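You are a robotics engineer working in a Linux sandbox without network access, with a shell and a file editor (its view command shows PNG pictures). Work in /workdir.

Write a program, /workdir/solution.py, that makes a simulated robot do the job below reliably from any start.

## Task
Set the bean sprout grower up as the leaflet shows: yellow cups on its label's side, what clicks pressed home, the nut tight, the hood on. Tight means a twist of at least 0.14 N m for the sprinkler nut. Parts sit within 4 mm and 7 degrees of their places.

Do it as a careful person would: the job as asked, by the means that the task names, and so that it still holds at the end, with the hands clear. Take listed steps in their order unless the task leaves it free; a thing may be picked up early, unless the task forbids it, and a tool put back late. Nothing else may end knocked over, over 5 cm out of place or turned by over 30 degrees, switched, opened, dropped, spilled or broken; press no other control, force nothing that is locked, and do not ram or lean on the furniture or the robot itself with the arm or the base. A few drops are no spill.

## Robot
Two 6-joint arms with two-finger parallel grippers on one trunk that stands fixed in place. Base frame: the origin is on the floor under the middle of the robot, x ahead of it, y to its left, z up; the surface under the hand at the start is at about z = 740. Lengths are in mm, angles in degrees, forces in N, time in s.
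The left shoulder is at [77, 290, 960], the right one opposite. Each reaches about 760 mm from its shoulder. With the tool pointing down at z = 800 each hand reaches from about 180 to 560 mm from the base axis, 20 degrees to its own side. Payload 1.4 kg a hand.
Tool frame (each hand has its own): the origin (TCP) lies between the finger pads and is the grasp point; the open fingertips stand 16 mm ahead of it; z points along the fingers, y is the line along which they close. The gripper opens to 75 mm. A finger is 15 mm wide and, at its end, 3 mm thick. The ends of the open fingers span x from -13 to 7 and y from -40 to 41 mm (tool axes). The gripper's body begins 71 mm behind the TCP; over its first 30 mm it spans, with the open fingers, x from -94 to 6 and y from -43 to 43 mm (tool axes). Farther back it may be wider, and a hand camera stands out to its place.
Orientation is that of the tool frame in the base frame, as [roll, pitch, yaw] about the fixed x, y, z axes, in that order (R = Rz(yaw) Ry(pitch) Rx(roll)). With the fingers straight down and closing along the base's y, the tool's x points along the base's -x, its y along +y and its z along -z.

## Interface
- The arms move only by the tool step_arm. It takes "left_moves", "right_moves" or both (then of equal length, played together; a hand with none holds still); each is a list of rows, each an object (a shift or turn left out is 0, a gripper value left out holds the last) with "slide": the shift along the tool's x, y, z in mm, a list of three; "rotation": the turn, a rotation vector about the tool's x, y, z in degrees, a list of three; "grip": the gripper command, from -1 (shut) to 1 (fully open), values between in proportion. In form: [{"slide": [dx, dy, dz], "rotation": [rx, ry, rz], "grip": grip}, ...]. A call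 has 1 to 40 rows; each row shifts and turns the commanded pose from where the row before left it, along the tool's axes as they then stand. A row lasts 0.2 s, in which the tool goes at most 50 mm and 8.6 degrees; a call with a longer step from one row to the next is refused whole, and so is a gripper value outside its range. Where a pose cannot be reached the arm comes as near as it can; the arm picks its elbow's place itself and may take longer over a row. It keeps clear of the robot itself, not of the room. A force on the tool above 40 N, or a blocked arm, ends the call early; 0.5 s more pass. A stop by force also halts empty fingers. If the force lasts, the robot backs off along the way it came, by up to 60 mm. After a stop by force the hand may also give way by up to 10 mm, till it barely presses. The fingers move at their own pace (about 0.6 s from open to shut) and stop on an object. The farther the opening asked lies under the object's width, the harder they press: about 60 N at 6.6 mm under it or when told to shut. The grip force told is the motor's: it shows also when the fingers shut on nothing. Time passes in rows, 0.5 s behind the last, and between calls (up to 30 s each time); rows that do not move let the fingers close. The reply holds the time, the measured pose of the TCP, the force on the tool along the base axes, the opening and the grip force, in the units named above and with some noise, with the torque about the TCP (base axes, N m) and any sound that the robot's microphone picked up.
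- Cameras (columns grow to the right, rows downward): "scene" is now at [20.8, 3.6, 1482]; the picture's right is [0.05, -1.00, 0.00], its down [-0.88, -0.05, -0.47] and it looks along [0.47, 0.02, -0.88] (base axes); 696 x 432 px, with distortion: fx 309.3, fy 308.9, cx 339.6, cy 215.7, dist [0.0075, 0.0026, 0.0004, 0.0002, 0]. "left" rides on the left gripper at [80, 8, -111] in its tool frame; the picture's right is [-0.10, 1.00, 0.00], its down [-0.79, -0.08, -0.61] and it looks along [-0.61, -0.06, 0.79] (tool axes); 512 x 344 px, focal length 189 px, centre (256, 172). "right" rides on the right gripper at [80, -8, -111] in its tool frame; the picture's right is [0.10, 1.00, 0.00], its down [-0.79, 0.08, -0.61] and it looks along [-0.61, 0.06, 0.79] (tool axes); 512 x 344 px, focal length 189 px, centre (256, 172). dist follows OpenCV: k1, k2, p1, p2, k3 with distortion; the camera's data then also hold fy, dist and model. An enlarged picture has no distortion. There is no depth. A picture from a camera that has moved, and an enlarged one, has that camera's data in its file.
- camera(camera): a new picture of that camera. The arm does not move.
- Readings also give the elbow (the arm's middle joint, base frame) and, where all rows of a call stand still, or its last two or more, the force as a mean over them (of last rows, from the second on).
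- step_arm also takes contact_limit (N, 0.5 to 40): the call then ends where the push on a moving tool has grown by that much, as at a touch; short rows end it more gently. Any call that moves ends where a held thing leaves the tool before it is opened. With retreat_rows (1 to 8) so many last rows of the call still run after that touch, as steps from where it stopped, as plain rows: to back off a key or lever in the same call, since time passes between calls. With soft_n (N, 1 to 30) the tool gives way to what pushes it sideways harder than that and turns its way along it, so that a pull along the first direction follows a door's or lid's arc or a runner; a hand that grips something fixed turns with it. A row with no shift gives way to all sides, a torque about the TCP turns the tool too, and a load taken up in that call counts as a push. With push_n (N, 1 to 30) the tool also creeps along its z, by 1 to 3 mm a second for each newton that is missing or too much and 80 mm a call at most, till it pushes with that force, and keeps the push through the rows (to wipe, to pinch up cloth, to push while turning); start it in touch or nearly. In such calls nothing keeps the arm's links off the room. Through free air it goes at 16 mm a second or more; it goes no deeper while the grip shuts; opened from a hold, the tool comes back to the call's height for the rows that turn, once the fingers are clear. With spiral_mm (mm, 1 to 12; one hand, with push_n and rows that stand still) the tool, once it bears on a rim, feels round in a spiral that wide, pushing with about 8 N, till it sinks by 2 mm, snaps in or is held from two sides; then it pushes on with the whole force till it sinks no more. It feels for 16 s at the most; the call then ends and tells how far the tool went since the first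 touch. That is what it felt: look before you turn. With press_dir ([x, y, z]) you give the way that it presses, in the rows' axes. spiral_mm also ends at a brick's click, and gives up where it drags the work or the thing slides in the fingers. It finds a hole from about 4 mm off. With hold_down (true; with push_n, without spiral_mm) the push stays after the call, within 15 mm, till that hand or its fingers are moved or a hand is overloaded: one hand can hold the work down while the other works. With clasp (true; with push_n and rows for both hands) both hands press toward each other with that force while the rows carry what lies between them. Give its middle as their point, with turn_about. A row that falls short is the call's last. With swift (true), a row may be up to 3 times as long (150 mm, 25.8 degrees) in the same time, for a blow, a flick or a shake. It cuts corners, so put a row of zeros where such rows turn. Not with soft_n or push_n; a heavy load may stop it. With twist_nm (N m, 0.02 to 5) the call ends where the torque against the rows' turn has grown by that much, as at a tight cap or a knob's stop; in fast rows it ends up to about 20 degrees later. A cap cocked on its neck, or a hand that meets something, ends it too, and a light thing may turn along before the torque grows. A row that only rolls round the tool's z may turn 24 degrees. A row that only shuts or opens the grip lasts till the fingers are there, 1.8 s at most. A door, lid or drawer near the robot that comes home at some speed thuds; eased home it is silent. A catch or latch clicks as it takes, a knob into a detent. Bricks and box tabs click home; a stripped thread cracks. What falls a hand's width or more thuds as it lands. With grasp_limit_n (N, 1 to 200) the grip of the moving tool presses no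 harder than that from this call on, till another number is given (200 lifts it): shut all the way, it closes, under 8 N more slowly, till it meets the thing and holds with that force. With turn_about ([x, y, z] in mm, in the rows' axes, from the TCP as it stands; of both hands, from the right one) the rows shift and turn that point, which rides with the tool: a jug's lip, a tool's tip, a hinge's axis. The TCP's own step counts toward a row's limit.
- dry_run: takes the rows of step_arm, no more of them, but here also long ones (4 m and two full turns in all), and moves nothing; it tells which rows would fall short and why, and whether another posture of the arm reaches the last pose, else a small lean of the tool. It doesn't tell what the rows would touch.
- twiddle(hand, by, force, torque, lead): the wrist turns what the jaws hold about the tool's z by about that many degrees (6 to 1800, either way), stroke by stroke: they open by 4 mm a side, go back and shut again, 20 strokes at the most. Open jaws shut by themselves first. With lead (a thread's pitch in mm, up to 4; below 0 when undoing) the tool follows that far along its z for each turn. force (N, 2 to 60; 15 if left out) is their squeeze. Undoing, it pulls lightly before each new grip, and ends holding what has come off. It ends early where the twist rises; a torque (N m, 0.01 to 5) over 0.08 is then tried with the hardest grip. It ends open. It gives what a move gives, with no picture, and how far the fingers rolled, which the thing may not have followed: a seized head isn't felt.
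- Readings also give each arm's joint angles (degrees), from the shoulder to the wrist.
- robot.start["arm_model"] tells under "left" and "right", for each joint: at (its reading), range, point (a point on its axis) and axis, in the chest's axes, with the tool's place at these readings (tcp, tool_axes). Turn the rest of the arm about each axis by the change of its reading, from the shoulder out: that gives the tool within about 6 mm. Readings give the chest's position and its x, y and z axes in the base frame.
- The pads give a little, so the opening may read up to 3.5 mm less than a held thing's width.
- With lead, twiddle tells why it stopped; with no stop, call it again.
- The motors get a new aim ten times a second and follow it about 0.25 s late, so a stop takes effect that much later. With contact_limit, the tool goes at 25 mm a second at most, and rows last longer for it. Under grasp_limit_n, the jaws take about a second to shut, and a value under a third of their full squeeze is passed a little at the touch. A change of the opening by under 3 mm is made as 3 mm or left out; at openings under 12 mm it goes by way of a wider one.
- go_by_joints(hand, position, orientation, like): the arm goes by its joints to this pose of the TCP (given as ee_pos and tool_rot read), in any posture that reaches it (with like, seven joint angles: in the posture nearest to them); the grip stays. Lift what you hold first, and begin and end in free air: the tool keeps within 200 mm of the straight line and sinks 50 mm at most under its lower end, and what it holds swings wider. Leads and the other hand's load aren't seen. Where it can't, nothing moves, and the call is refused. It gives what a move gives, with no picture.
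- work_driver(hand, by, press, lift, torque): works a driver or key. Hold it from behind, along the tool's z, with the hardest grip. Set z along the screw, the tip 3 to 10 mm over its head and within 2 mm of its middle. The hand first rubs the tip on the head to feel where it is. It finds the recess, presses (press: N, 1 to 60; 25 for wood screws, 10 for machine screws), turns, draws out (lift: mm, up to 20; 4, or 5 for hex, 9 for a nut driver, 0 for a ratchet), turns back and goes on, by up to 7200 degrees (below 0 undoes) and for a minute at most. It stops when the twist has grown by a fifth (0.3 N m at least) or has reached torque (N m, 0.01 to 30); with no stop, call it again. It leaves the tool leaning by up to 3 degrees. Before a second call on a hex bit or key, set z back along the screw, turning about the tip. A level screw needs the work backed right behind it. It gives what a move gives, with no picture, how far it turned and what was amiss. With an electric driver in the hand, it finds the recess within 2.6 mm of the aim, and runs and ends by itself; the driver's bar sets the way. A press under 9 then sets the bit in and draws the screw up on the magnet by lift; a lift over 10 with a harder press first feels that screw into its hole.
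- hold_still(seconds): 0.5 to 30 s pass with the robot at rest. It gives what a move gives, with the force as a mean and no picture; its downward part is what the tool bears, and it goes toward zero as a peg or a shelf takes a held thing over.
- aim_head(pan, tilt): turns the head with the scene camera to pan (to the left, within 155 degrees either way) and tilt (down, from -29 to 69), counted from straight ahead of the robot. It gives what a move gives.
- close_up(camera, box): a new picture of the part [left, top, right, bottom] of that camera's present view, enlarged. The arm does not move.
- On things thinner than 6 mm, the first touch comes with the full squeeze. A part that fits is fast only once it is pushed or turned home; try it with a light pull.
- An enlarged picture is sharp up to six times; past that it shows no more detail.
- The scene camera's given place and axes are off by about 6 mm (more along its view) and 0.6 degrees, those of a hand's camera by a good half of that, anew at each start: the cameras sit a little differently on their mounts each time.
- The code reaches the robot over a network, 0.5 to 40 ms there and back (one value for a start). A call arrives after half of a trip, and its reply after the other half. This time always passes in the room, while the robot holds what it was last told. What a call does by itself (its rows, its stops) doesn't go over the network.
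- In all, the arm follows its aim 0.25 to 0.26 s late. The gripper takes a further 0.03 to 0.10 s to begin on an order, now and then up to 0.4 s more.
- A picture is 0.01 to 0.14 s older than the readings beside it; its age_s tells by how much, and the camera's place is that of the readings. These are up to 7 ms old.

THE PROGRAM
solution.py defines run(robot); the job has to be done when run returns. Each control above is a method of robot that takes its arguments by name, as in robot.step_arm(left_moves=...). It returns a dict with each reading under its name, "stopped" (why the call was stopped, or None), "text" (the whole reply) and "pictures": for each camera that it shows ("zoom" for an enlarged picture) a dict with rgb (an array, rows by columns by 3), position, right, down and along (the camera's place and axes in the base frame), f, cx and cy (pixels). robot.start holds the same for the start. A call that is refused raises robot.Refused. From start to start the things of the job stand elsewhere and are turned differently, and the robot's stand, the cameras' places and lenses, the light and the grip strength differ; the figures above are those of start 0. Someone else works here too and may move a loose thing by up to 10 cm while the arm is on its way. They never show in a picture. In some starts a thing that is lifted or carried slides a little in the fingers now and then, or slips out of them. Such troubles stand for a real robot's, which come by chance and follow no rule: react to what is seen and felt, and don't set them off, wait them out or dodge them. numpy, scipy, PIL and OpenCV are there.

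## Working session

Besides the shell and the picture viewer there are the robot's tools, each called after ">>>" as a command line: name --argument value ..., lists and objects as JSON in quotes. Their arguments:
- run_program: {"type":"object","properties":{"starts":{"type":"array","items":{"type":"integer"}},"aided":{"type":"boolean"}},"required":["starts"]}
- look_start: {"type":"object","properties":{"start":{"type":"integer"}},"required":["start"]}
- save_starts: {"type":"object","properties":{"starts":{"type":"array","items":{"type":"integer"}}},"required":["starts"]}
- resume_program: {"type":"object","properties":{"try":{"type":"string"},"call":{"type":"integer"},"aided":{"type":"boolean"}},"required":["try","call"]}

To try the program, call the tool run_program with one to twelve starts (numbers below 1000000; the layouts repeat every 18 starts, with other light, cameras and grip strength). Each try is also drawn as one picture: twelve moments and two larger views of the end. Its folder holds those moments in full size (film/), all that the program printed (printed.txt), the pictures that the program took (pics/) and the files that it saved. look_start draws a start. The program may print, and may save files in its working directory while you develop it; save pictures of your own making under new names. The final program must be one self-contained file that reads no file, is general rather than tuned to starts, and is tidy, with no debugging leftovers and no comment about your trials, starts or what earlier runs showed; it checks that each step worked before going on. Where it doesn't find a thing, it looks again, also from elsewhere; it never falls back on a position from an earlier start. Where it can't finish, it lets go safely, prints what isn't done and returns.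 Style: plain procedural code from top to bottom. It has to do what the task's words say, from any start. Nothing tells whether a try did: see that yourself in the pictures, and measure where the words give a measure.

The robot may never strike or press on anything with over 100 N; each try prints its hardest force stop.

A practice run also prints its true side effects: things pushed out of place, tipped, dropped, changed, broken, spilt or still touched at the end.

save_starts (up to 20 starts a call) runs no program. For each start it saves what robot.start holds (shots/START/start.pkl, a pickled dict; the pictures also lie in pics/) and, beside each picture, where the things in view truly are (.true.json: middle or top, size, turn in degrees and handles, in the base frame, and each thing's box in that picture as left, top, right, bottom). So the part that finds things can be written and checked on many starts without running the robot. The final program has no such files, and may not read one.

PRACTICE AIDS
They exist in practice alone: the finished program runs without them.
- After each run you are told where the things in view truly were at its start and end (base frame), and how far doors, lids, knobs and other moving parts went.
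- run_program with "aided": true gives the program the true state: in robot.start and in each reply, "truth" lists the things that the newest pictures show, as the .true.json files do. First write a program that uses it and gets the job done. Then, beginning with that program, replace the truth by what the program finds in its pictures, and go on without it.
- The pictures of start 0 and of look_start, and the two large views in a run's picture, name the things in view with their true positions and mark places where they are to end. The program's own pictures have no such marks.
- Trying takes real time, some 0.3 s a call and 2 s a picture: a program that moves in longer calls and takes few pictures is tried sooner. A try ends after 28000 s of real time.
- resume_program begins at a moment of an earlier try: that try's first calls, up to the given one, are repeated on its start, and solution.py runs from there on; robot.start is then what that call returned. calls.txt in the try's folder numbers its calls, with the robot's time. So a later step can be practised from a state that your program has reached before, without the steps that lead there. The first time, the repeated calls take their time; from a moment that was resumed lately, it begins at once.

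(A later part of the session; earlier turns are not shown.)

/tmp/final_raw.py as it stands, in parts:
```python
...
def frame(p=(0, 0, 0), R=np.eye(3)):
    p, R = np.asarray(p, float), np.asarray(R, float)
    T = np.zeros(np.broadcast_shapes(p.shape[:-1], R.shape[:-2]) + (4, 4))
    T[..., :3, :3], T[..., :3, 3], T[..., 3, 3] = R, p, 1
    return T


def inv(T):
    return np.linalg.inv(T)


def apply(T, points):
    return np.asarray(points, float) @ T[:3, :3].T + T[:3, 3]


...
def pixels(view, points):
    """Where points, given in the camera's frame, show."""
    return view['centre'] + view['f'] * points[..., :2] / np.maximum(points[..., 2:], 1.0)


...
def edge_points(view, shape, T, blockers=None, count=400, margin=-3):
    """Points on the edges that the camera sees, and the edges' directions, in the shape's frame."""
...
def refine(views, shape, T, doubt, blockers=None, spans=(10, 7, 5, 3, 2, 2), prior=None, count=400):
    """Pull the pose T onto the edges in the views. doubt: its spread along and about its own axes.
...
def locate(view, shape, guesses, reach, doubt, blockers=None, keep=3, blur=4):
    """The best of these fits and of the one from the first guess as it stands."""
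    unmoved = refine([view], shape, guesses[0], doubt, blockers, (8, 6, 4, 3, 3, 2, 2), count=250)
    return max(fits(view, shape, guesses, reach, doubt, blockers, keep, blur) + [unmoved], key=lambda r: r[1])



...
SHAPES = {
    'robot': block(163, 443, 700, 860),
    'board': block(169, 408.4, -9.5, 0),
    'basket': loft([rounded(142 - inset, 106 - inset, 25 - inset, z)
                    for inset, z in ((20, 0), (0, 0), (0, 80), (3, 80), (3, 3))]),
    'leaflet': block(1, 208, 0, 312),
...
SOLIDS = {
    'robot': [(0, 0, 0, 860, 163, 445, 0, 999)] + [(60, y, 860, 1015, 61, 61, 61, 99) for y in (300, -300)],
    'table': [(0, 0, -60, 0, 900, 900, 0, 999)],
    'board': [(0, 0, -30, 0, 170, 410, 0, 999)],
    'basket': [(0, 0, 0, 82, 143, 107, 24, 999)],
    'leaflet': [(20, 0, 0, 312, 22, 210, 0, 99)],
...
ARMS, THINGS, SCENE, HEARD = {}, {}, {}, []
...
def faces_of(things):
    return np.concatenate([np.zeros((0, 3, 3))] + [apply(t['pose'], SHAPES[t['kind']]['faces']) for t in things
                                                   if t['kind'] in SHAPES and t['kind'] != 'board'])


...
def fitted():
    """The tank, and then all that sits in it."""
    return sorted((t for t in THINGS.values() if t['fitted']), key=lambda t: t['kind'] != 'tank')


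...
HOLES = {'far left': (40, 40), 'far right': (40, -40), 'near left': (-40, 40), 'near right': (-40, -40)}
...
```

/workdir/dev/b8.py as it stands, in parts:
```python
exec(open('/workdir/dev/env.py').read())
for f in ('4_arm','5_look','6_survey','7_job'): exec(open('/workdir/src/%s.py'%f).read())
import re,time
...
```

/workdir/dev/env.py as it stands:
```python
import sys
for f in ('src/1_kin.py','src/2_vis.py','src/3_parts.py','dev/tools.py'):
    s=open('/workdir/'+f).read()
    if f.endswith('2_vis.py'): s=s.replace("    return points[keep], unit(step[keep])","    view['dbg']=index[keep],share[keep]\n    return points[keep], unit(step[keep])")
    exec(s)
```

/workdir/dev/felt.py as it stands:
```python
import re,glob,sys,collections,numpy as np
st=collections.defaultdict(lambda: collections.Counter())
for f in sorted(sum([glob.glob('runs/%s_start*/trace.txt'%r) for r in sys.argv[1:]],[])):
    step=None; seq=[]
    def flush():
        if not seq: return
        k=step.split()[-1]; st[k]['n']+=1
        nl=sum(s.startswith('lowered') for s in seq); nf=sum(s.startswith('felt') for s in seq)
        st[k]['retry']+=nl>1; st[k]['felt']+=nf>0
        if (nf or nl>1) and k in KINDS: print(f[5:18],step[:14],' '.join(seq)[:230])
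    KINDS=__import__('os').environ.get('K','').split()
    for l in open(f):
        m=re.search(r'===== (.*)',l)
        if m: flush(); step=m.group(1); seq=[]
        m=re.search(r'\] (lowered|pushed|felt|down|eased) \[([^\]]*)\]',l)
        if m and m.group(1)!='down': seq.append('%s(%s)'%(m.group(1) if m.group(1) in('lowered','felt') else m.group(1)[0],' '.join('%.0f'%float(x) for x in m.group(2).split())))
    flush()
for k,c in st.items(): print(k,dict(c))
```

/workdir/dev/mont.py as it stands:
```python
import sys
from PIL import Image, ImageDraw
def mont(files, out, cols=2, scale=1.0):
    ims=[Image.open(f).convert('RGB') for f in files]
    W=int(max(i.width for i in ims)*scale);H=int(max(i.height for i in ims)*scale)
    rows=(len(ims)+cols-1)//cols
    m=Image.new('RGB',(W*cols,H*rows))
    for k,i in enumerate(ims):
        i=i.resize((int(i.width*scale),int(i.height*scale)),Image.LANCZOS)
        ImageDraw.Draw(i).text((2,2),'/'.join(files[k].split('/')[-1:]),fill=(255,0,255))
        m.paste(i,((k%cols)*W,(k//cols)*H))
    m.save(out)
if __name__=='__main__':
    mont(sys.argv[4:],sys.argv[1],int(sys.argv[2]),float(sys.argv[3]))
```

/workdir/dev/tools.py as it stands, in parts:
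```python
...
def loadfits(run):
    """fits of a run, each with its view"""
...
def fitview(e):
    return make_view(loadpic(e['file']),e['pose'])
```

```bash
cd /workdir; awk '/===== cross/{c++} c>=1' runs/053_start163/trace.txt | grep -v -e " line " -e " miss " -e "chi " | cut -c1-190 | head -75
```

```text
[451 696s] ===== cross
[451 696s] grip right cross lean 20 yaw 270 0 cost 220 185 35
[451 696s] plan right cross cost 220 lean 20 [ 258.51 -345.15  750.8 ]
[451 696s] travel right [ 258.5  -356.39  806.36] len 411 lack 0.0
[453 705s] v205 sight 0.81 [-4.77 -3.27  4.96] [-0.88  0.84  0.44] [4.83 3.89 4.32 1.08 1.12 2.06]
[455 708s] v206 near 0.85 [-0.58 -0.08  0.3 ] [ 1.53 -0.92 -4.18]
[460 713s] width 10.9
[462 715s] v207 load 0.85 [ 1.26 -0.09  0.31] [ 0.05  1.01 -0.51] 10.9 53.1
[462 715s] travel right [455.66  11.52 923.16] len 502 lack 0.0
[464 720s] v208 load 0.74 [ 0.1  -0.05 -0.13] [0.04 0.33 0.27] 10.9 52.5
[465 720s] v209 sight 0.45 [ 0.71  5.37 -2.97] [ 0.71 -0.14  0.23] [3.67 3.59 2.94 0.55 0.56 0.76]
[467 724s] v210 sight 0.41 [ 0.15 -0.23  2.56] [-1.06  0.43  1.37] [2.9  2.8  2.42 0.48 0.5  0.72]
[468 724s] v211 load 0.72 [-0.    0.03 -0.02] [-0.09  0.2  -0.05] 10.9 53.1
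[468 724s] v212 base 0.61 [-0.5   0.   -1.39] [ 0.23 -0.18 -0.64]
[480 746s] lowered [ 0.52  0.44 25.49] [ 0.45 -2.72 -2.69] F [-5.1, -4.3, 1.5] w 10.9
[481 747s] press 3 [454.78  11.94 900.13]
[482 748s] pushed [ 0.82  1.04 26.38] [ 0.45 -2.72 -2.69] F [-2.4, -2.0, -0.5] w 10.9
[483 766s] REPLY step_arm None ['the right tool went since the first touch=[4.0, 0.6, -5.0]']
[484 767s] felt [ 2.74 -2.81 20.81] [-0.61 -5.33 -2.29] F [0.1, -0.5, 2.9] w 10.9
[486 770s] down [ 0.12 -1.68  6.53] [-0.67 -0.3  -0.4 ] F [-2.4, -3.6, 0.7] w 11.9
[487 772s] press 3 [454.8   10.57 877.03]
[488 773s] eased [-2.52  0.17  3.36] [ 0.06  0.12 -0.58] F [0.2, 0.7, -0.4] w 11.6
[492 776s] v213 sight 0.42 [-1.51  0.42  0.67] [0.66 0.26 0.43] [2.93 2.84 2.38 0.48 0.51 0.71]
[492 776s] v214 placed 0.43 [ 2.51 -0.22  4.53] [0.42 0.21 1.25]
[492 776s] TROUBLE the cross does not sit right 
[492 776s] ===== cross
[496 780s] travel right [ 230. -480. 1020.] len 544 lack 0.0
[499 786s] v215 retank 0.51 [0.32 0.02 0.04] -0.09016114705640886
[500 786s] v216 scenetank 0.53 [-0.05 -0.    0.27] [ 0.02 -0.02 -0.06]
[500 786s] v217 placed 0.37 [ 0.61 -0.38  0.98] [-0.18 -0.01  0.99]
[503 786s] v218 cross 0.00 [421.89   9.07 901.16] tilt 89 depth -134.8 raw 0.78 sup 0.48 col 0.90 IMPLAUSIBLE 0.15
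[503 786s] search ['cross'] right [ 350. -220.  950.] -114.58607502078561 45.96 315.08
[503 786s] travel right [ 350. -220.  950.] len 294 lack 0.0
[505 802s] search ['cross'] left [350. 110. 950.] 96.73634165437196 41.76180000000001 270.0392
[505 802s] travel right [ 230. -480. 1020.] len 297 lack 0.0
[507 806s] travel left [350. 110. 950.] len 399 lack 0.0
[510 811s] v219 cross 0.00 [ 465.66 -145.77 1739.52] tilt 67 depth -999.0 raw 0.39 sup 0.24 col 0.78 IMPLAUSIBLE 0.32
[511 811s] v220 cross 0.00 [849.22 -75.52 739.82] tilt 0 depth 8.7 raw 0.00 sup 0.00 col 0.00
[511 811s] search ['cross'] left [270. 440. 950.] 163.69636930548728 30.239999999999988 229.112636
[511 811s] travel left [270. 440. 950.] len 343 lack 0.0
[514 827s] v221 cross 0.49 [ 553.47 -195.53  761.  ] tilt 32 depth -12.5 raw 0.49 sup 0.45 col 0.80
[515 827s] v222 cross 0.45 [ 550.38 -256.93  765.44] tilt 38 depth -14.8 raw 0.55 sup 0.28 col 0.75
[515 827s] search ['cross'] right [ 270. -440.  950.] -163.73416057538782 22.736199999999993 199.47743599999998
[515 827s] travel left [ 230.  480. 1020.] len 90 lack 0.0
[517 836s] travel right [ 270. -440.  950.] len 93 lack 0.0
[520 838s] v223 cross 0.00 [529.4  278.77 768.81] tilt 41 depth -19.8 raw 0.40 sup 0.25 col 0.57 IMPLAUSIBLE 0.40
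[520 838s] search ['cross'] right [ 350. -110.  950.] -96.76399614866817 19.044036 177.19596
[520 838s] travel right [ 350. -110.  950.] len 339 lack 0.0
[523 845s] v224 cross 0.00 [458.17 169.05 749.  ] tilt 0 depth -0.5 raw 0.00 sup 0.00 col 0.00
[523 845s] search ['cross'] left [350. 330. 950.] -124.1093735837959 7.593399999999998 158.53280472
[523 845s] travel right [ 230. -480. 1020.] len 394 lack 0.0
[525 855s] travel left [350. 330. 950.] len 204 lack 0.0
[527 859s] stock missing ['cross'] tank [432, 12, 774] 0; hood [432, -210, 813] 0; deck [430, 11, 804] 0; green cup [471, 54, 809] 0; green cup' [470, -28, 809] 0; riser [430, 11, 828] 0; we
[527 859s] TROUBLE no cross is found 
[527 859s] ===== cross
[528 860s] travel left [ 230.  480. 1020.] len 205 lack 0.0
[533 865s] v225 retank 0.51 [ 0.   -0.03  0.06] -0.021685094584941694
[534 865s] v226 scenetank 0.54 [-0.15 -0.02  0.22] [ 0.02 -0.02 -0.06]
[534 865s] v227 placed 0.37 [ 0.74 -0.39  0.95] [-0.13  0.09  1.02]
[537 865s] v228 cross 0.00 [416.03  14.93 881.88] tilt 0 depth -95.9 raw 0.33 sup 0.34 col 0.68 IMPLAUSIBLE 0.15
[537 865s] search ['cross'] right [ 350. -220.  950.] -114.58607502078561 45.96 315.08
[537 865s] travel right [ 350. -220.  950.] len 294 lack 0.0
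[539 880s] search ['cross'] left [350. 110. 950.] 96.73634165437196 41.76180000000001 270.0392
[539 880s] travel right [ 230. -480. 1020.] len 296 lack 0.0
[541 884s] travel left [350. 110. 950.] len 394 lack 0.0
[544 889s] v229 cross 0.24 [ 442.43 -114.03  774.52] tilt 37 depth -13.0 raw 0.25 sup 0.22 col 0.73
[545 889s] v230 cross 0.00 [851.69 -75.29 739.89] tilt 0 depth 8.6 raw 0.00 sup 0.00 col 0.00
[545 889s] search ['cross'] left [270. 440. 950.] 163.69636930548728 30.239999999999988 229.112636
[545 889s] travel left [270. 440. 950.] len 342 lack 0.0
[548 904s] v231 cross 0.50 [ 553.78 -197.78  761.1 ] tilt 32 depth -9.8 raw 0.50 sup 0.53 col 0.77
[548 904s] stock missing [] tank [432, 12, 774] 0; hood [432, -210, 813] 0; deck [430, 11, 804] 0; green cup [471, 54, 809] 0; green cup' [470, -28, 809] 0; riser [430, 11, 828] 0; weight [3
[548 904s] plan left cross cost inf lean 35 [ 553.78 -197.78  761.1 ]
[548 904s] move left cross inf None None
[548 904s] move right cross inf None None
[548 904s] TROUBLE no hand can take the cross 
```

```bash
cd /workdir && awk '/===== pump/{c++} c>=1' runs/053_start160/trace.txt | grep -v -e " line " -e "chi " | cut -c1-190 | head -60; grep " pump " runs/053_start160/trace.txt | head -3 | cut -c1-200
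```

```text
[75 125s] ===== pump
[75 125s] plan left pump cost inf lean 35 [745.59 300.12 739.73]
[75 125s] move left pump 287 (np.int64(55), 0, np.int64(55), 12, np.float64(263.7409013628425)) [352.32 533.86 773.88]
[75 125s] move right pump inf None None
[75 125s] travel right [ 230. -480. 1020.] len 655 lack 0.0
[77 133s] travel left [706.19 316.31 796.55] len 593 lack 0.0
[79 139s] v040 sight 0.62 [ 4.45 -7.28 -0.59] [0.16 0.39 0.68] [4.1  5.52 3.66 1.11 1.2  2.07]
[80 142s] miss [ 1.43  1.37 -0.84]
[81 142s] v041 near 0.58 [ 1.77 -0.7   0.35] [ 2.47  0.14 -8.83]
[82 144s] miss [-9.39  3.34 -3.21]
[83 145s] miss [ 1.85  0.26 -0.36]
[84 147s] miss [1.14 0.43 0.28]
[85 148s] width 0.0
[86 148s] TROUBLE the fingers did not close on the pump 
[86 148s] ===== pump
[87 150s] travel left [ 230.  480. 1020.] len 634 lack 0.0
[92 158s] v042 retank 0.65 [-0.32 -0.06 -0.17] 0.013455174701297798
[95 158s] v043 pump 0.70 [783.78 279.28 739.71] tilt 0 depth -3.0 raw 0.70 sup 0.68 col 0.94
[95 158s] stock missing [] tank [531, 44, 774] 0; hood [532, -178, 814] 0; deck [531, 269, 764] 0; green cup [397, 341, 777] 0; green cup' [357, -206, 777] 0; yellow cup [376, -114, 777] 0; 
[95 158s] plan left pump cost inf lean 35 [783.78 279.28 739.71]
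[95 158s] move left pump inf None None
[95 158s] move right pump inf None None
[95 158s] TROUBLE no hand can take the pump 
[95 158s] ===== pump
[101 168s] v044 retank 0.67 [ 0.66  0.08 -1.32] 0.03822681437623378
[104 168s] v045 pump 0.71 [783.37 279.13 740.11] tilt 0 depth -3.5 raw 0.71 sup 0.67 col 0.94
[104 168s] stock missing [] tank [531, 44, 774] 0; hood [532, -178, 814] 0; deck [531, 269, 764] 0; green cup [397, 341, 777] 0; green cup' [357, -206, 777] 0; yellow cup [376, -114, 777] 0;
[104 168s] plan left pump cost inf lean 35 [783.37 279.13 740.11]
[104 168s] move left pump inf None None
[104 168s] move right pump inf None None
[104 168s] TROUBLE no hand can take the pump 
[104 168s] ===== pump
[110 179s] v046 retank 0.66 [ 0.   -0.   -1.31] -0.04582804425159688
[110 179s] search ['pump'] right [ 350. -110.  950.] 163.23600385133187 47.11 222.25999999999996
[110 179s] travel right [ 350. -110.  950.] len 393 lack 0.0
[113 185s] v047 pump 0.00 [ 741.62 -578.9   739.89] tilt 0 depth 7.6 raw 0.00 sup 0.00 col 0.00
[114 185s] v048 pump 0.55 [772.98 277.4  739.75] tilt 0 depth -7.0 raw 0.55 sup 0.56 col 0.82
[114 185s] stock missing [] tank [531, 44, 774] 0; hood [532, -178, 814] 0; deck [531, 269, 764] 0; green cup [397, 341, 777] 0; green cup' [357, -206, 777] 0; yellow cup [376, -114, 777] 0;
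[114 185s] plan left pump cost inf lean 35 [772.98 277.4  739.75]
[114 185s] move left pump inf None None
[114 185s] move right pump inf None None
[114 185s] TROUBLE no hand can take the pump 
[114 185s] ===== pump
[118 196s] travel right [ 230. -480. 1020.] len 396 lack 0.0
[121 201s] v049 retank 0.66 [ 0.   -0.02 -1.3 ] -0.009750863228517714
[124 201s] v050 pump 0.71 [783.51 279.17 739.96] tilt 0 depth -3.5 raw 0.71 sup 0.68 col 0.94
[124 201s] stock missing [] tank [531, 44, 774] 0; hood [532, -178, 814] 0; deck [531, 269, 764] 0; green cup [397, 341, 777] 0; green cup' [357, -206, 777] 0; yellow cup [376, -114, 777] 0;
[124 201s] plan left pump cost inf lean 35 [783.51 279.17 739.96]
[124 201s] move left pump inf None None
[124 201s] move right pump inf None None
[124 201s] TROUBLE no hand can take the pump 
[124 201s] ===== pump
[130 211s] v051 retank 0.67 [-0.02 -0.01 -1.29] 0.0007802685900597352
[133 211s] v052 pump 0.70 [783.77 279.27 739.71] tilt 0 depth -3.0 raw 0.70 sup 0.68 col 0.94
[133 211s] stock missing [] tank [531, 44, 774] 0; hood [532, -178, 814] 0; deck [531, 269, 764] 0; green cup [397, 341, 777] 0; green cup' [357, -206, 777] 0; yellow cup [376, -114, 777] 0;
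[133 211s] plan left pump cost inf lean 35 [783.77 279.27 739.71]
[133 211s] move left pump inf None None
[133 211s] move right pump inf None None
[133 211s] TROUBLE no hand can take the pump 
[133 211s] ===== pump
[27 12s] v018 pump 0.75 [745.59 300.12 739.73] tilt 0 depth -3.5 raw 0.75 sup 0.76 col 0.94
[41 76s] stock missing [] tank [531, 44, 775] 0; hood [532, -178, 814] 0; deck [531, 269, 764] 0; green cup [397, 341, 777] 0; green cup' [357, -206, 777] 0; yellow cup [376, -114, 777] 0; yellow cup'
[75 125s] plan left pump cost inf lean 35 [745.59 300.12 739.73]
```

```bash
cd /workdir && python3 dev/mont.py /tmp/a.png 2 1 runs/053_start160/v040* runs/053_start160/v041* runs/053_start163/v212* runs/053_start163/v214*; grep -n "step_arm" runs/053_start160/calls.txt | sed -n 1,1p | cut -c1-200; ls runs/053_start160/film | head -3
```

```text
3:3 5.3 s step_arm
00_0s.png
01_22s.png
02_41s.png
```

View /tmp/a.png

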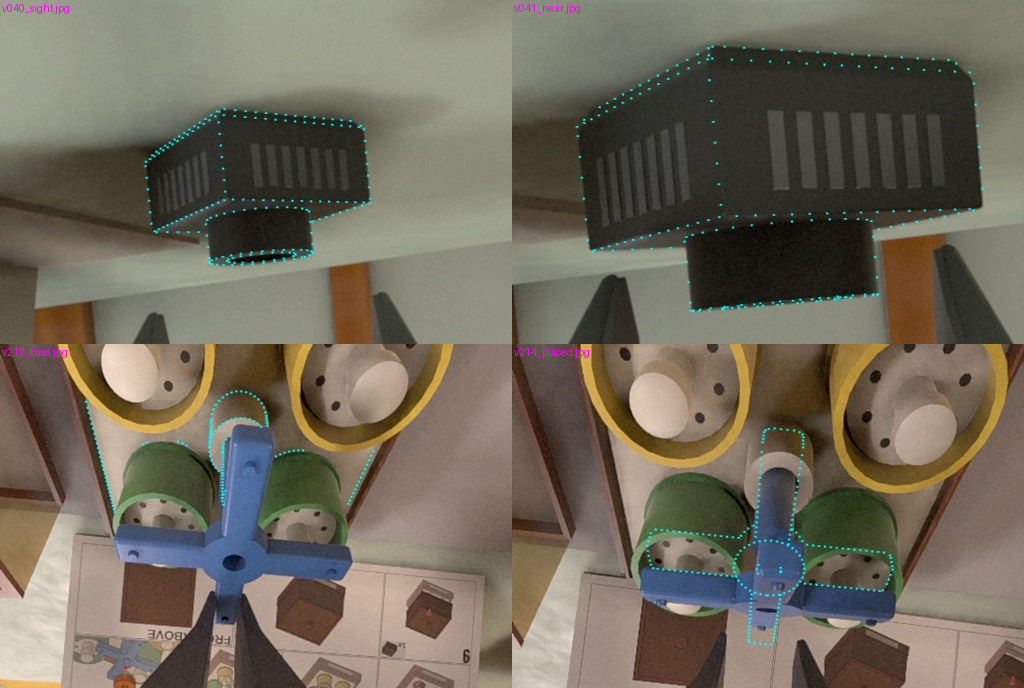

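```bash
cd /workdir && for r in 163 150; do echo "-- $r"; awk '/===== deck/{c=1} /===== cross/{c=0} c' runs/053_start$r/trace.txt | grep -e "=====" -e " centre " -e " placed " | sed 's/^\[[0-9]* [0-9]*s\] //' | cut -c1-70 | awk '/=====/{printf "\n"} {printf "%s | ", $0}' | sed 's/===== //; s/  */ /g' | cut -c1-260; echo; done; for f in runs/053_start*/trace.txt; do grep -h TROUBLE $f | head -3 | cut -c1-150 | sed "s/^/$(echo $f | cut -c15-17) /"; done
```

```text
-- 163

deck | centre [-1.67 0.51 1.8 ] -0.0 -0.0 | centre [-0.45 -0.73 1.38] -0.0 -0.1 | v069 placed 0.79 [ 0.62 -0.47 1.1 ] [-0.01 0.06 -0.71] | 
riser | v079 placed 0.77 [-0.23 0.25 1.69] [-0.16 -0.4 0.01] | 
far left cup | centre [-2.1 0.78 -0.6 ] 39.9 40.4 | v092 placed 0.81 [-0.39 1.24 -1.03] [-0.17 -0.29 0.04] | 
far right cup | centre [ 1.93 1.14 -0.6 ] 40.2 -39.9 | v106 placed 0.75 [-1.52 -0.41 -1.47] [ 0.03 -0.15 0.03] | 
near left cup | 
near left cup | centre [-2.62 -0.32 0.22] -40.4 39.8 | centre [ 0.67 -0.92 0.05] -40.4 40.0 | v127 placed 0.80 [ 1.6 -1.13 -0.09] [0.04 0.26 0.01] | 
near right cup | centre [-2.12 -0.54 -0.48] -41.0 -40.6 | v141 placed 0.82 [ 0.51 0.35 -0.99] [ 0.66 -0.18 0.46] | 
far left weight | centre [ 3.16 -3.47 0.1 ] 41.8 40.7 | centre [-0.69 0.81 2.12] 40.6 39.3 | v159 placed 0.64 [ 1.37 -1.97 1.27] [ 0.11 1.53 -0.18] | 
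far right weight | centre [-2.83 1. -0.16] 38.6 -40.1 | centre [-0.84 0.51 0.54] 38.9 -40.4 | v175 placed 0.79 [0.52 1.29 1.85] [ 0.86 0.87 -0.17] | 
near left weight | centre [-1.07 1.98 0.56] -39.7 40.4 | v188 placed 0.82 [-2.19 2.88 -1.08] [0.91 1.02 0.18] | 
near right weight | centre [-3.06 -1.71 0.85] -40.6 -40.3 | centre [-1.72 -0.83 1.07] -40.6 -40.3 | v204 placed 0.81 [-0.23 -0.37 0.87] [-0.65 0.85 0.32] | 

-- 150

deck | 
deck | v056 placed 0.31 [ 0.46 -0.53 1.75] [ 0.5 -1.95 0.65] | centre [-1.32 0.55 2.05] 0.0 0.0 | v070 placed 0.70 [-0.75 0.83 1.52] [-0.06 -0.05 -0.38] | 
riser | v080 placed 0.79 [ 0.19 -0.58 0.4 ] [-0.24 0.07 0.01] | 
far left cup | centre [-0.31 0.36 0.75] 38.8 41.2 | v093 placed 0.78 [ 2.88 -1.07 0.51] [1.47 0.59 0.24] | 
far right cup | centre [-1.37 -1.78 1.04] 39.9 -39.8 | v107 placed 0.71 [-0.35 -2.87 -0.17] [-0. -0.17 -0.08] | 
near left cup | centre [-2.3 -0.87 -0.05] -40.9 40.1 | centre [ 0.48 2.16 -0.28] -39.1 40.7 | v123 placed 0.86 [1.55 1.01 0.88] [ 0.12 0.24 -0.32] | 
near right cup | centre [-1.63 0. -0.97] -38.3 -40.1 | v137 placed 0.88 [-2.48 0.17 -0.58] [0.15 0.79 0.55] | 
far left weight | centre [ 0.34 1.14 -0.24] 41.7 40.2 | v150 placed 0.77 [ 0.83 0.68 -0.73] [ 0.13 -0.13 0.22] | 
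far right weight | centre [ 2.26 0.88 -0.25] 43.1 -39.9 | centre [-2.04 2.67 2.48] 41.3 -37.3 | v169 placed 0.58 [-2.56 3.79 0.63] [0.1 0.56 0.28] | 
near left weight | centre [ 2.12 0.16 -0.02] -37.7 41.6 | v182 placed 0.74 [-0.32 -0.75 0.9 ] [0.06 0.52 0.04] | 
near right weight | centre [-1.89 -1.24 0.24] -40.8 -40.0 | v195 placed 0.72 [-0.43 -1.41 0.54] [-0.17 0.66 0.51] | 

150 [116 193s] TROUBLE the left arm was stopped: stopped in row 6 (left hand): the held thing left the tool; the commanded pose is now the measured one 
160 [86 148s] TROUBLE the fingers did not close on the pump 
160 [95 158s] TROUBLE no hand can take the pump 
160 [104 168s] TROUBLE no hand can take the pump 
161 [72 143s] TROUBLE the cap is not seen in the fingers 
161 [672 1056s] TROUBLE the nut does not go in 
163 [492 776s] TROUBLE the cross does not sit right 
163 [527 859s] TROUBLE no cross is found 
163 [548 904s] TROUBLE no hand can take the cross 
```

```bash
cd /workdir && K="cap pump deck cup weight cross nut" python3 dev/felt.py 053 | cut -c1-250; cat build.sh; cat dev/st.py
```

```text
053_start148/ cross lowered(-0 -0 24) p(-0 -0 25) felt(-0 -3 0) e(-0 -2 -1)
053_start150/ cross lowered(-0 0 23) p(1 -0 24) felt(9 5 24) lowered(0 -0 23) p(1 0 24) felt(4 2 -2) e(4 1 -3)
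053_start156/ drain cap lowered(0 2 9) p(1 3 11) lowered(-1 -0 6) p(-2 -0 1) e(-2 0 -0)
053_start156/ near left cup lowered(-1 1 8) p(-1 0 9) lowered(-2 2 4) e(-2 2 -2)
053_start156/ cross lowered(-0 -1 23) p(1 -0 24) felt(2 -2 22) lowered(0 -0 24) p(1 -0 25) felt(1 -2 25) lowered(-0 0 23) p(-1 0 24) felt(0 -2 -1) e(0 -2 -1)
053_start156/ nut lowered(2 -0 6) p(2 0 8) lowered(-0 0 6) p(1 -0 6) lowered(-2 -0 -1) e(-2 1 -0)
053_start158/ cross lowered(0 1 24) p(-0 1 24) felt(2 4 25) lowered(0 -0 15) e(2 -1 -1)
053_start159/ drain cap lowered(-1 -1 7) p(-1 -2 8) lowered(-0 -1 1) e(0 -2 1)
053_start159/ cross lowered(-0 -0 23) p(-0 1 24) felt(3 4 25) lowered(-1 0 23) p(-1 1 25) felt(1 5 25) lowered(-1 2 23) p(-1 1 24) felt(2 6 25) lowered(-2 -1 23) p(-2 -1 24) felt(1 3 24) lowered(-0 2 23) p(0 2 24) felt(2 6 25) lowered(-1 -0 23) p(-1 
053_start161/ drain cap lowered(-1 -0 9) p(1 2 13) lowered(-1 -1 7) p(-2 0 1) e(-2 2 -1)
053_start161/ deck lowered(0 -0 11) p(1 1 12) lowered(-1 1 7) e(0 -1 1)
053_start161/ nut lowered(1 -0 6) p(1 -1 7) lowered(-0 0 6) p(-1 -1 6) lowered(-2 0 5) p(-2 0 4) lowered(1 -1 6) p(1 -2 7) lowered(1 -0 5) p(2 -0 7) lowered(-1 -1 6) p(-0 -1 7) lowered(-1 1 5) p(-1 1 6) lowered(3 -1 5) p(4 0 6)
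053_start161/ nut lowered(-0 -1 7) p(-0 -1 8) lowered(-1 0 3) e(-1 -0 -1)
053_start162/ drain cap lowered(0 2 9) p(1 2 10) lowered(-2 -1 3) e(-3 1 -0)
053_start162/ cross lowered(-0 -1 23) p(1 -1 23) felt(2 2 -1) e(2 0 -1)
053_start163/ drain cap lowered(-1 0 9) p(-0 0 10) lowered(-1 1 5) e(-1 1 1)
053_start163/ cross lowered(1 0 25) p(1 1 26) felt(3 -3 21) e(-3 0 3)
053_start164/ cross lowered(0 0 25) p(-0 -0 26) felt(3 -2 26) lowered(-1 -1 25) p(0 -0 26) felt(2 -4 25) lowered(0 1 18) e(2 -1 -0)
cap {'n': 13, 'retry': 5, 'felt': 0}
pump {'n': 11, 'retry': 0, 'felt': 0}
deck {'n': 11, 'retry': 1, 'felt': 0}
riser {'n': 11, 'retry': 0, 'felt': 8}
cup {'n': 44, 'retry': 1, 'felt': 0}
weight {'n': 44, 'retry': 0, 'felt': 0}
cross {'n': 11, 'retry': 5, 'felt': 8}
nut {'n': 11, 'retry': 3, 'felt': 0}
hood {'n': 10, 'retry': 1, 'felt': 0}
#!/bin/sh
# usage: build.sh [extra python appended]
cd /workdir
cat src/1_kin.py src/2_vis.py src/3_parts.py src/4_arm.py src/5_look.py src/6_survey.py src/7_job.py dev/hooks.py > solution.py
echo "STOP = ${STOP:-99}" >> solution.py
for f in "$@"; do cat $f >> solution.py; done
python3 -c "import solution"
if [ -n "$STATE" ]; then echo "STATE = '$(base64 -w0 $STATE)'" >> solution.py; fi
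import pickle,glob,sys,numpy as np
np.set_printoptions(precision=1,suppress=True,linewidth=200)
A=[]
for r in sorted(glob.glob('runs/%s_start*'%sys.argv[1])):
    f=glob.glob(r+'/state_*near_right_weight.pkl')
    if not f: continue
    d=pickle.load(open(f[0],'rb'))['done']; T=np.linalg.inv(d['tank']['pose']); row=[]
    for k in ['deck']+[a+' '+b+' '+c for c in ('cup','weight') for a in ('far','near') for b in ('left','right')]:
        p=(T@d[k]['pose'])[:2,3]; row+=list(p-40*np.round(p/40))
    print(r[-2:],np.array(row)); A.append(row)
print('  ',np.mean(A,0))
```

```bash
cd /workdir && python3 dev/st.py 053 | cut -c1-140
```

```text
48 [-0.4  0.7  3.   0.7 -0.   0.8  0.5  0.5 -1.3 -1.1  0.8  0.6  2.7  0.5 -1.5  0.3  0.3 -0.5]
50 [ 1.8 -0.2  1.7  0.  -0.4 -2.6  2.5  1.7 -0.8  0.1  2.5  0.7 -3.   1.2  2.2  0.9 -1.2 -1.4]
53 [ 0.   0.8  0.9  0.3 -0.2 -0.6 -0.5  1.1  1.6  0.7  1.1 -0.4 -0.3 -1.8  0.6  2.1  1.2 -0.2]
54 [-0.   0.3 -0.6 -1.8  0.4  0.3 -0.5  0.2 -1.4 -0.2 -0.1 -0.3 -0.1  1.2 -0.6  1.1  1.1 -0.2]
56 [-0.   0.2  1.9 -1.3 -0.1 -1.1 -0.7 -0.1 -0.1 -0.7  0.4 -2.2 -1.3 -1.1  0.4 -1.9  0.  -1.7]
58 [-0.4  1.1 -0.  -1.7  1.  -2.2 -0.7 -0.7 -0.7  1.1  1.  -1.1 -0.4 -0.3 -0.5  0.1  1.3  0.7]
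59 [-0.3  0.7  0.7 -1.2  0.4 -1.6 -0.6  1.  -1.4  0.5  1.9 -0.7 -0.9  0.2  0.2  1.9  0.4 -0.3]
61 [ 0.4 -0.3 -0.7 -0.7  2.  -1.2 -1.1  0.4  0.4 -0.1 -0.4 -0.5 -0.1  1.3 -0.6  1.3 -1.  -0.6]
62 [-0.1 -0.7 -0.5 -0.3  0.8 -0.2  0.2 -0.  -1.1 -0.4 -0.9 -0.8  0.7 -1.2  1.2 -0.  -0.1 -1.6]
63 [-1.  -0.6 -0.6  1.6 -1.3 -0.3  1.3 -1.1 -0.5 -0.3  0.8 -0.4 -0.7  1.  -0.9  1.7 -0.8 -0.6]
64 [-0.5 -1.3  0.3  2.9  1.1  0.3 -0.1  1.1 -0.8  0.6  2.3 -3.   1.   0.7 -0.1  0.2  0.4  0.5]
   [-0.   0.   0.6 -0.1  0.3 -0.8  0.   0.4 -0.5  0.   0.8 -0.7 -0.2  0.1  0.   0.7  0.1 -0.5]
```

```bash
cd /workdir && grep -n "scenetank" runs/053_start16[13]/trace.txt | cut -c1-100 | head; cat > dev/w8.py <<'E'
exec(open('/workdir/dev/env.py').read())
for f in ('4_arm','5_look','6_survey','7_job'): exec(open('/workdir/src/%s.py'%f).read())
np.set_printoptions(precision=1,suppress=True,linewidth=200)
for run,n in [a.split(':') for a in sys.argv[1:]]:
    E=loadfits('runs/'+run); e=E[int(n)]; view=fitview(e); THINGS.clear()
    for k,(kd,p,ft) in e['things'].items(): THINGS[k]=dict(name=k,kind=kd,pose=p,fitted=ft,solids=SOLIDS[kd])
    tank=THINGS['tank']['pose']
    for label,T in (('group',e['T']),('tank',refine([view],SHAPES['tank'],e['T'],[6,6,2,.2,.2,1.5],faces_of(fitted()[1:]),(3,2,2))[0])):
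        v=dict(view,pose=tank@inv(T)@view['pose']); print(run,label,(inv(e['T'])@T)[:3,3])
        items=[]
        for kind in ('cup','weight'):
            for x,y in HOLES.values():
                t=min((t for t in fitted() if t['kind']==kind),key=lambda t:np.linalg.norm((inv(tank)@t['pose'])[:2,3]-[x,y]))
                seat=tank@frame([x,y,32.5 if kind=='cup' else 74])
                P,s,_=locate(v,SHAPES[kind],[seat],5,[2,2,.1,.1,.1,.1],faces_of([o for o in fitted() if o is not t]),1,3)
                t['pose']=P; items.append((SHAPES[kind],P))
                print('  ',kind[0],(inv(seat)@P)[:2,3],'%.2f'%s,end='')
            print()
    im=np.ascontiguousarray(v['rgb'][...,::-1]).copy()
    im=cv2.resize(im,None,fx=2,fy=2,interpolation=cv2.INTER_CUBIC)
    for sh,P in items:
        p,_=edge_points(v,sh,P,faces_of(fitted()),150)
        for u in pixels(v,apply(inv(v['pose'])@P,p)): cv2.circle(im,tuple(np.round((2*u+.5)*16).astype(int).tolist()),10,(255,255,0),-1,cv2.LINE_AA,4)
    cv2.imwrite('/tmp/w_%s.png'%run[-3:],im)
E
python3 dev/w8.py 053_start163:216 053_start163:226
```

```text
runs/053_start161/trace.txt:1011:[938 1570s] v351 scenetank 0.51 [ 0.1  -1.2  -0.13] [-0.02  0.01 -0
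runs/053_start161/trace.txt:1013:[942 1575s] v353 scenetank 0.47 [ 0.6  -0.57 -0.12] [-0.   -0.01 -0
runs/053_start161/trace.txt:1021:[949 1585s] v355 scenetank 0.50 [ 0.53 -1.11 -0.46] [-0.02  0.   -0
runs/053_start161/trace.txt:1024:[952 1589s] v357 scenetank 0.52 [ 0.42 -1.12 -0.43] [-0.02 -0.   -0
runs/053_start163/trace.txt:610:[500 786s] v216 scenetank 0.53 [-0.05 -0.    0.27] [ 0.02 -0.02 -0.0
runs/053_start163/trace.txt:639:[534 865s] v226 scenetank 0.54 [-0.15 -0.02  0.22] [ 0.02 -0.02 -0.0
053_start163 group [0. 0. 0.]
   c [-0.2  0.3] 0.65   c [1.9 1.5] 0.62   c [-0.7  1.9] 0.73   c [-0.6 -0.7] 0.73
   w [ 1.2 -0.1] 0.49   w [1.9 1. ] 0.45   w [-1.3  2.8] 0.58   w [-0.6 -0.8] 0.67
053_start163 tank [-0.1  0.1 -0.1]
   c [0.1 0.2] 0.64   c [2.1 1.4] 0.64   c [-0.4  1.8] 0.72   c [-0.3 -0.8] 0.74
   w [ 1.4 -0.2] 0.49   w [2.1 0.8] 0.45   w [-1.5  2.5] 0.58   w [-0.3 -0.9] 0.67
053_start163 group [0. 0. 0.]
   c [-0.1  0.3] 0.65   c [1.9 1.6] 0.62   c [-0.6  1.9] 0.74   c [-0.5 -0.7] 0.71
   w [ 1.2 -0. ] 0.50   w [2. 1.] 0.46   w [-1.3  2.8] 0.59   w [-0.6 -0.7] 0.68
053_start163 tank [-0.   0.1 -0.2]
   c [0.1 0.3] 0.65   c [2.2 1.5] 0.62   c [-0.4  1.8] 0.74   c [-0.2 -0.8] 0.73
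   w [ 1.5 -0.1] 0.50   w [2.2 0.9] 0.46   w [-1.   2.7] 0.59   w [-0.3 -0.8] 0.68
```

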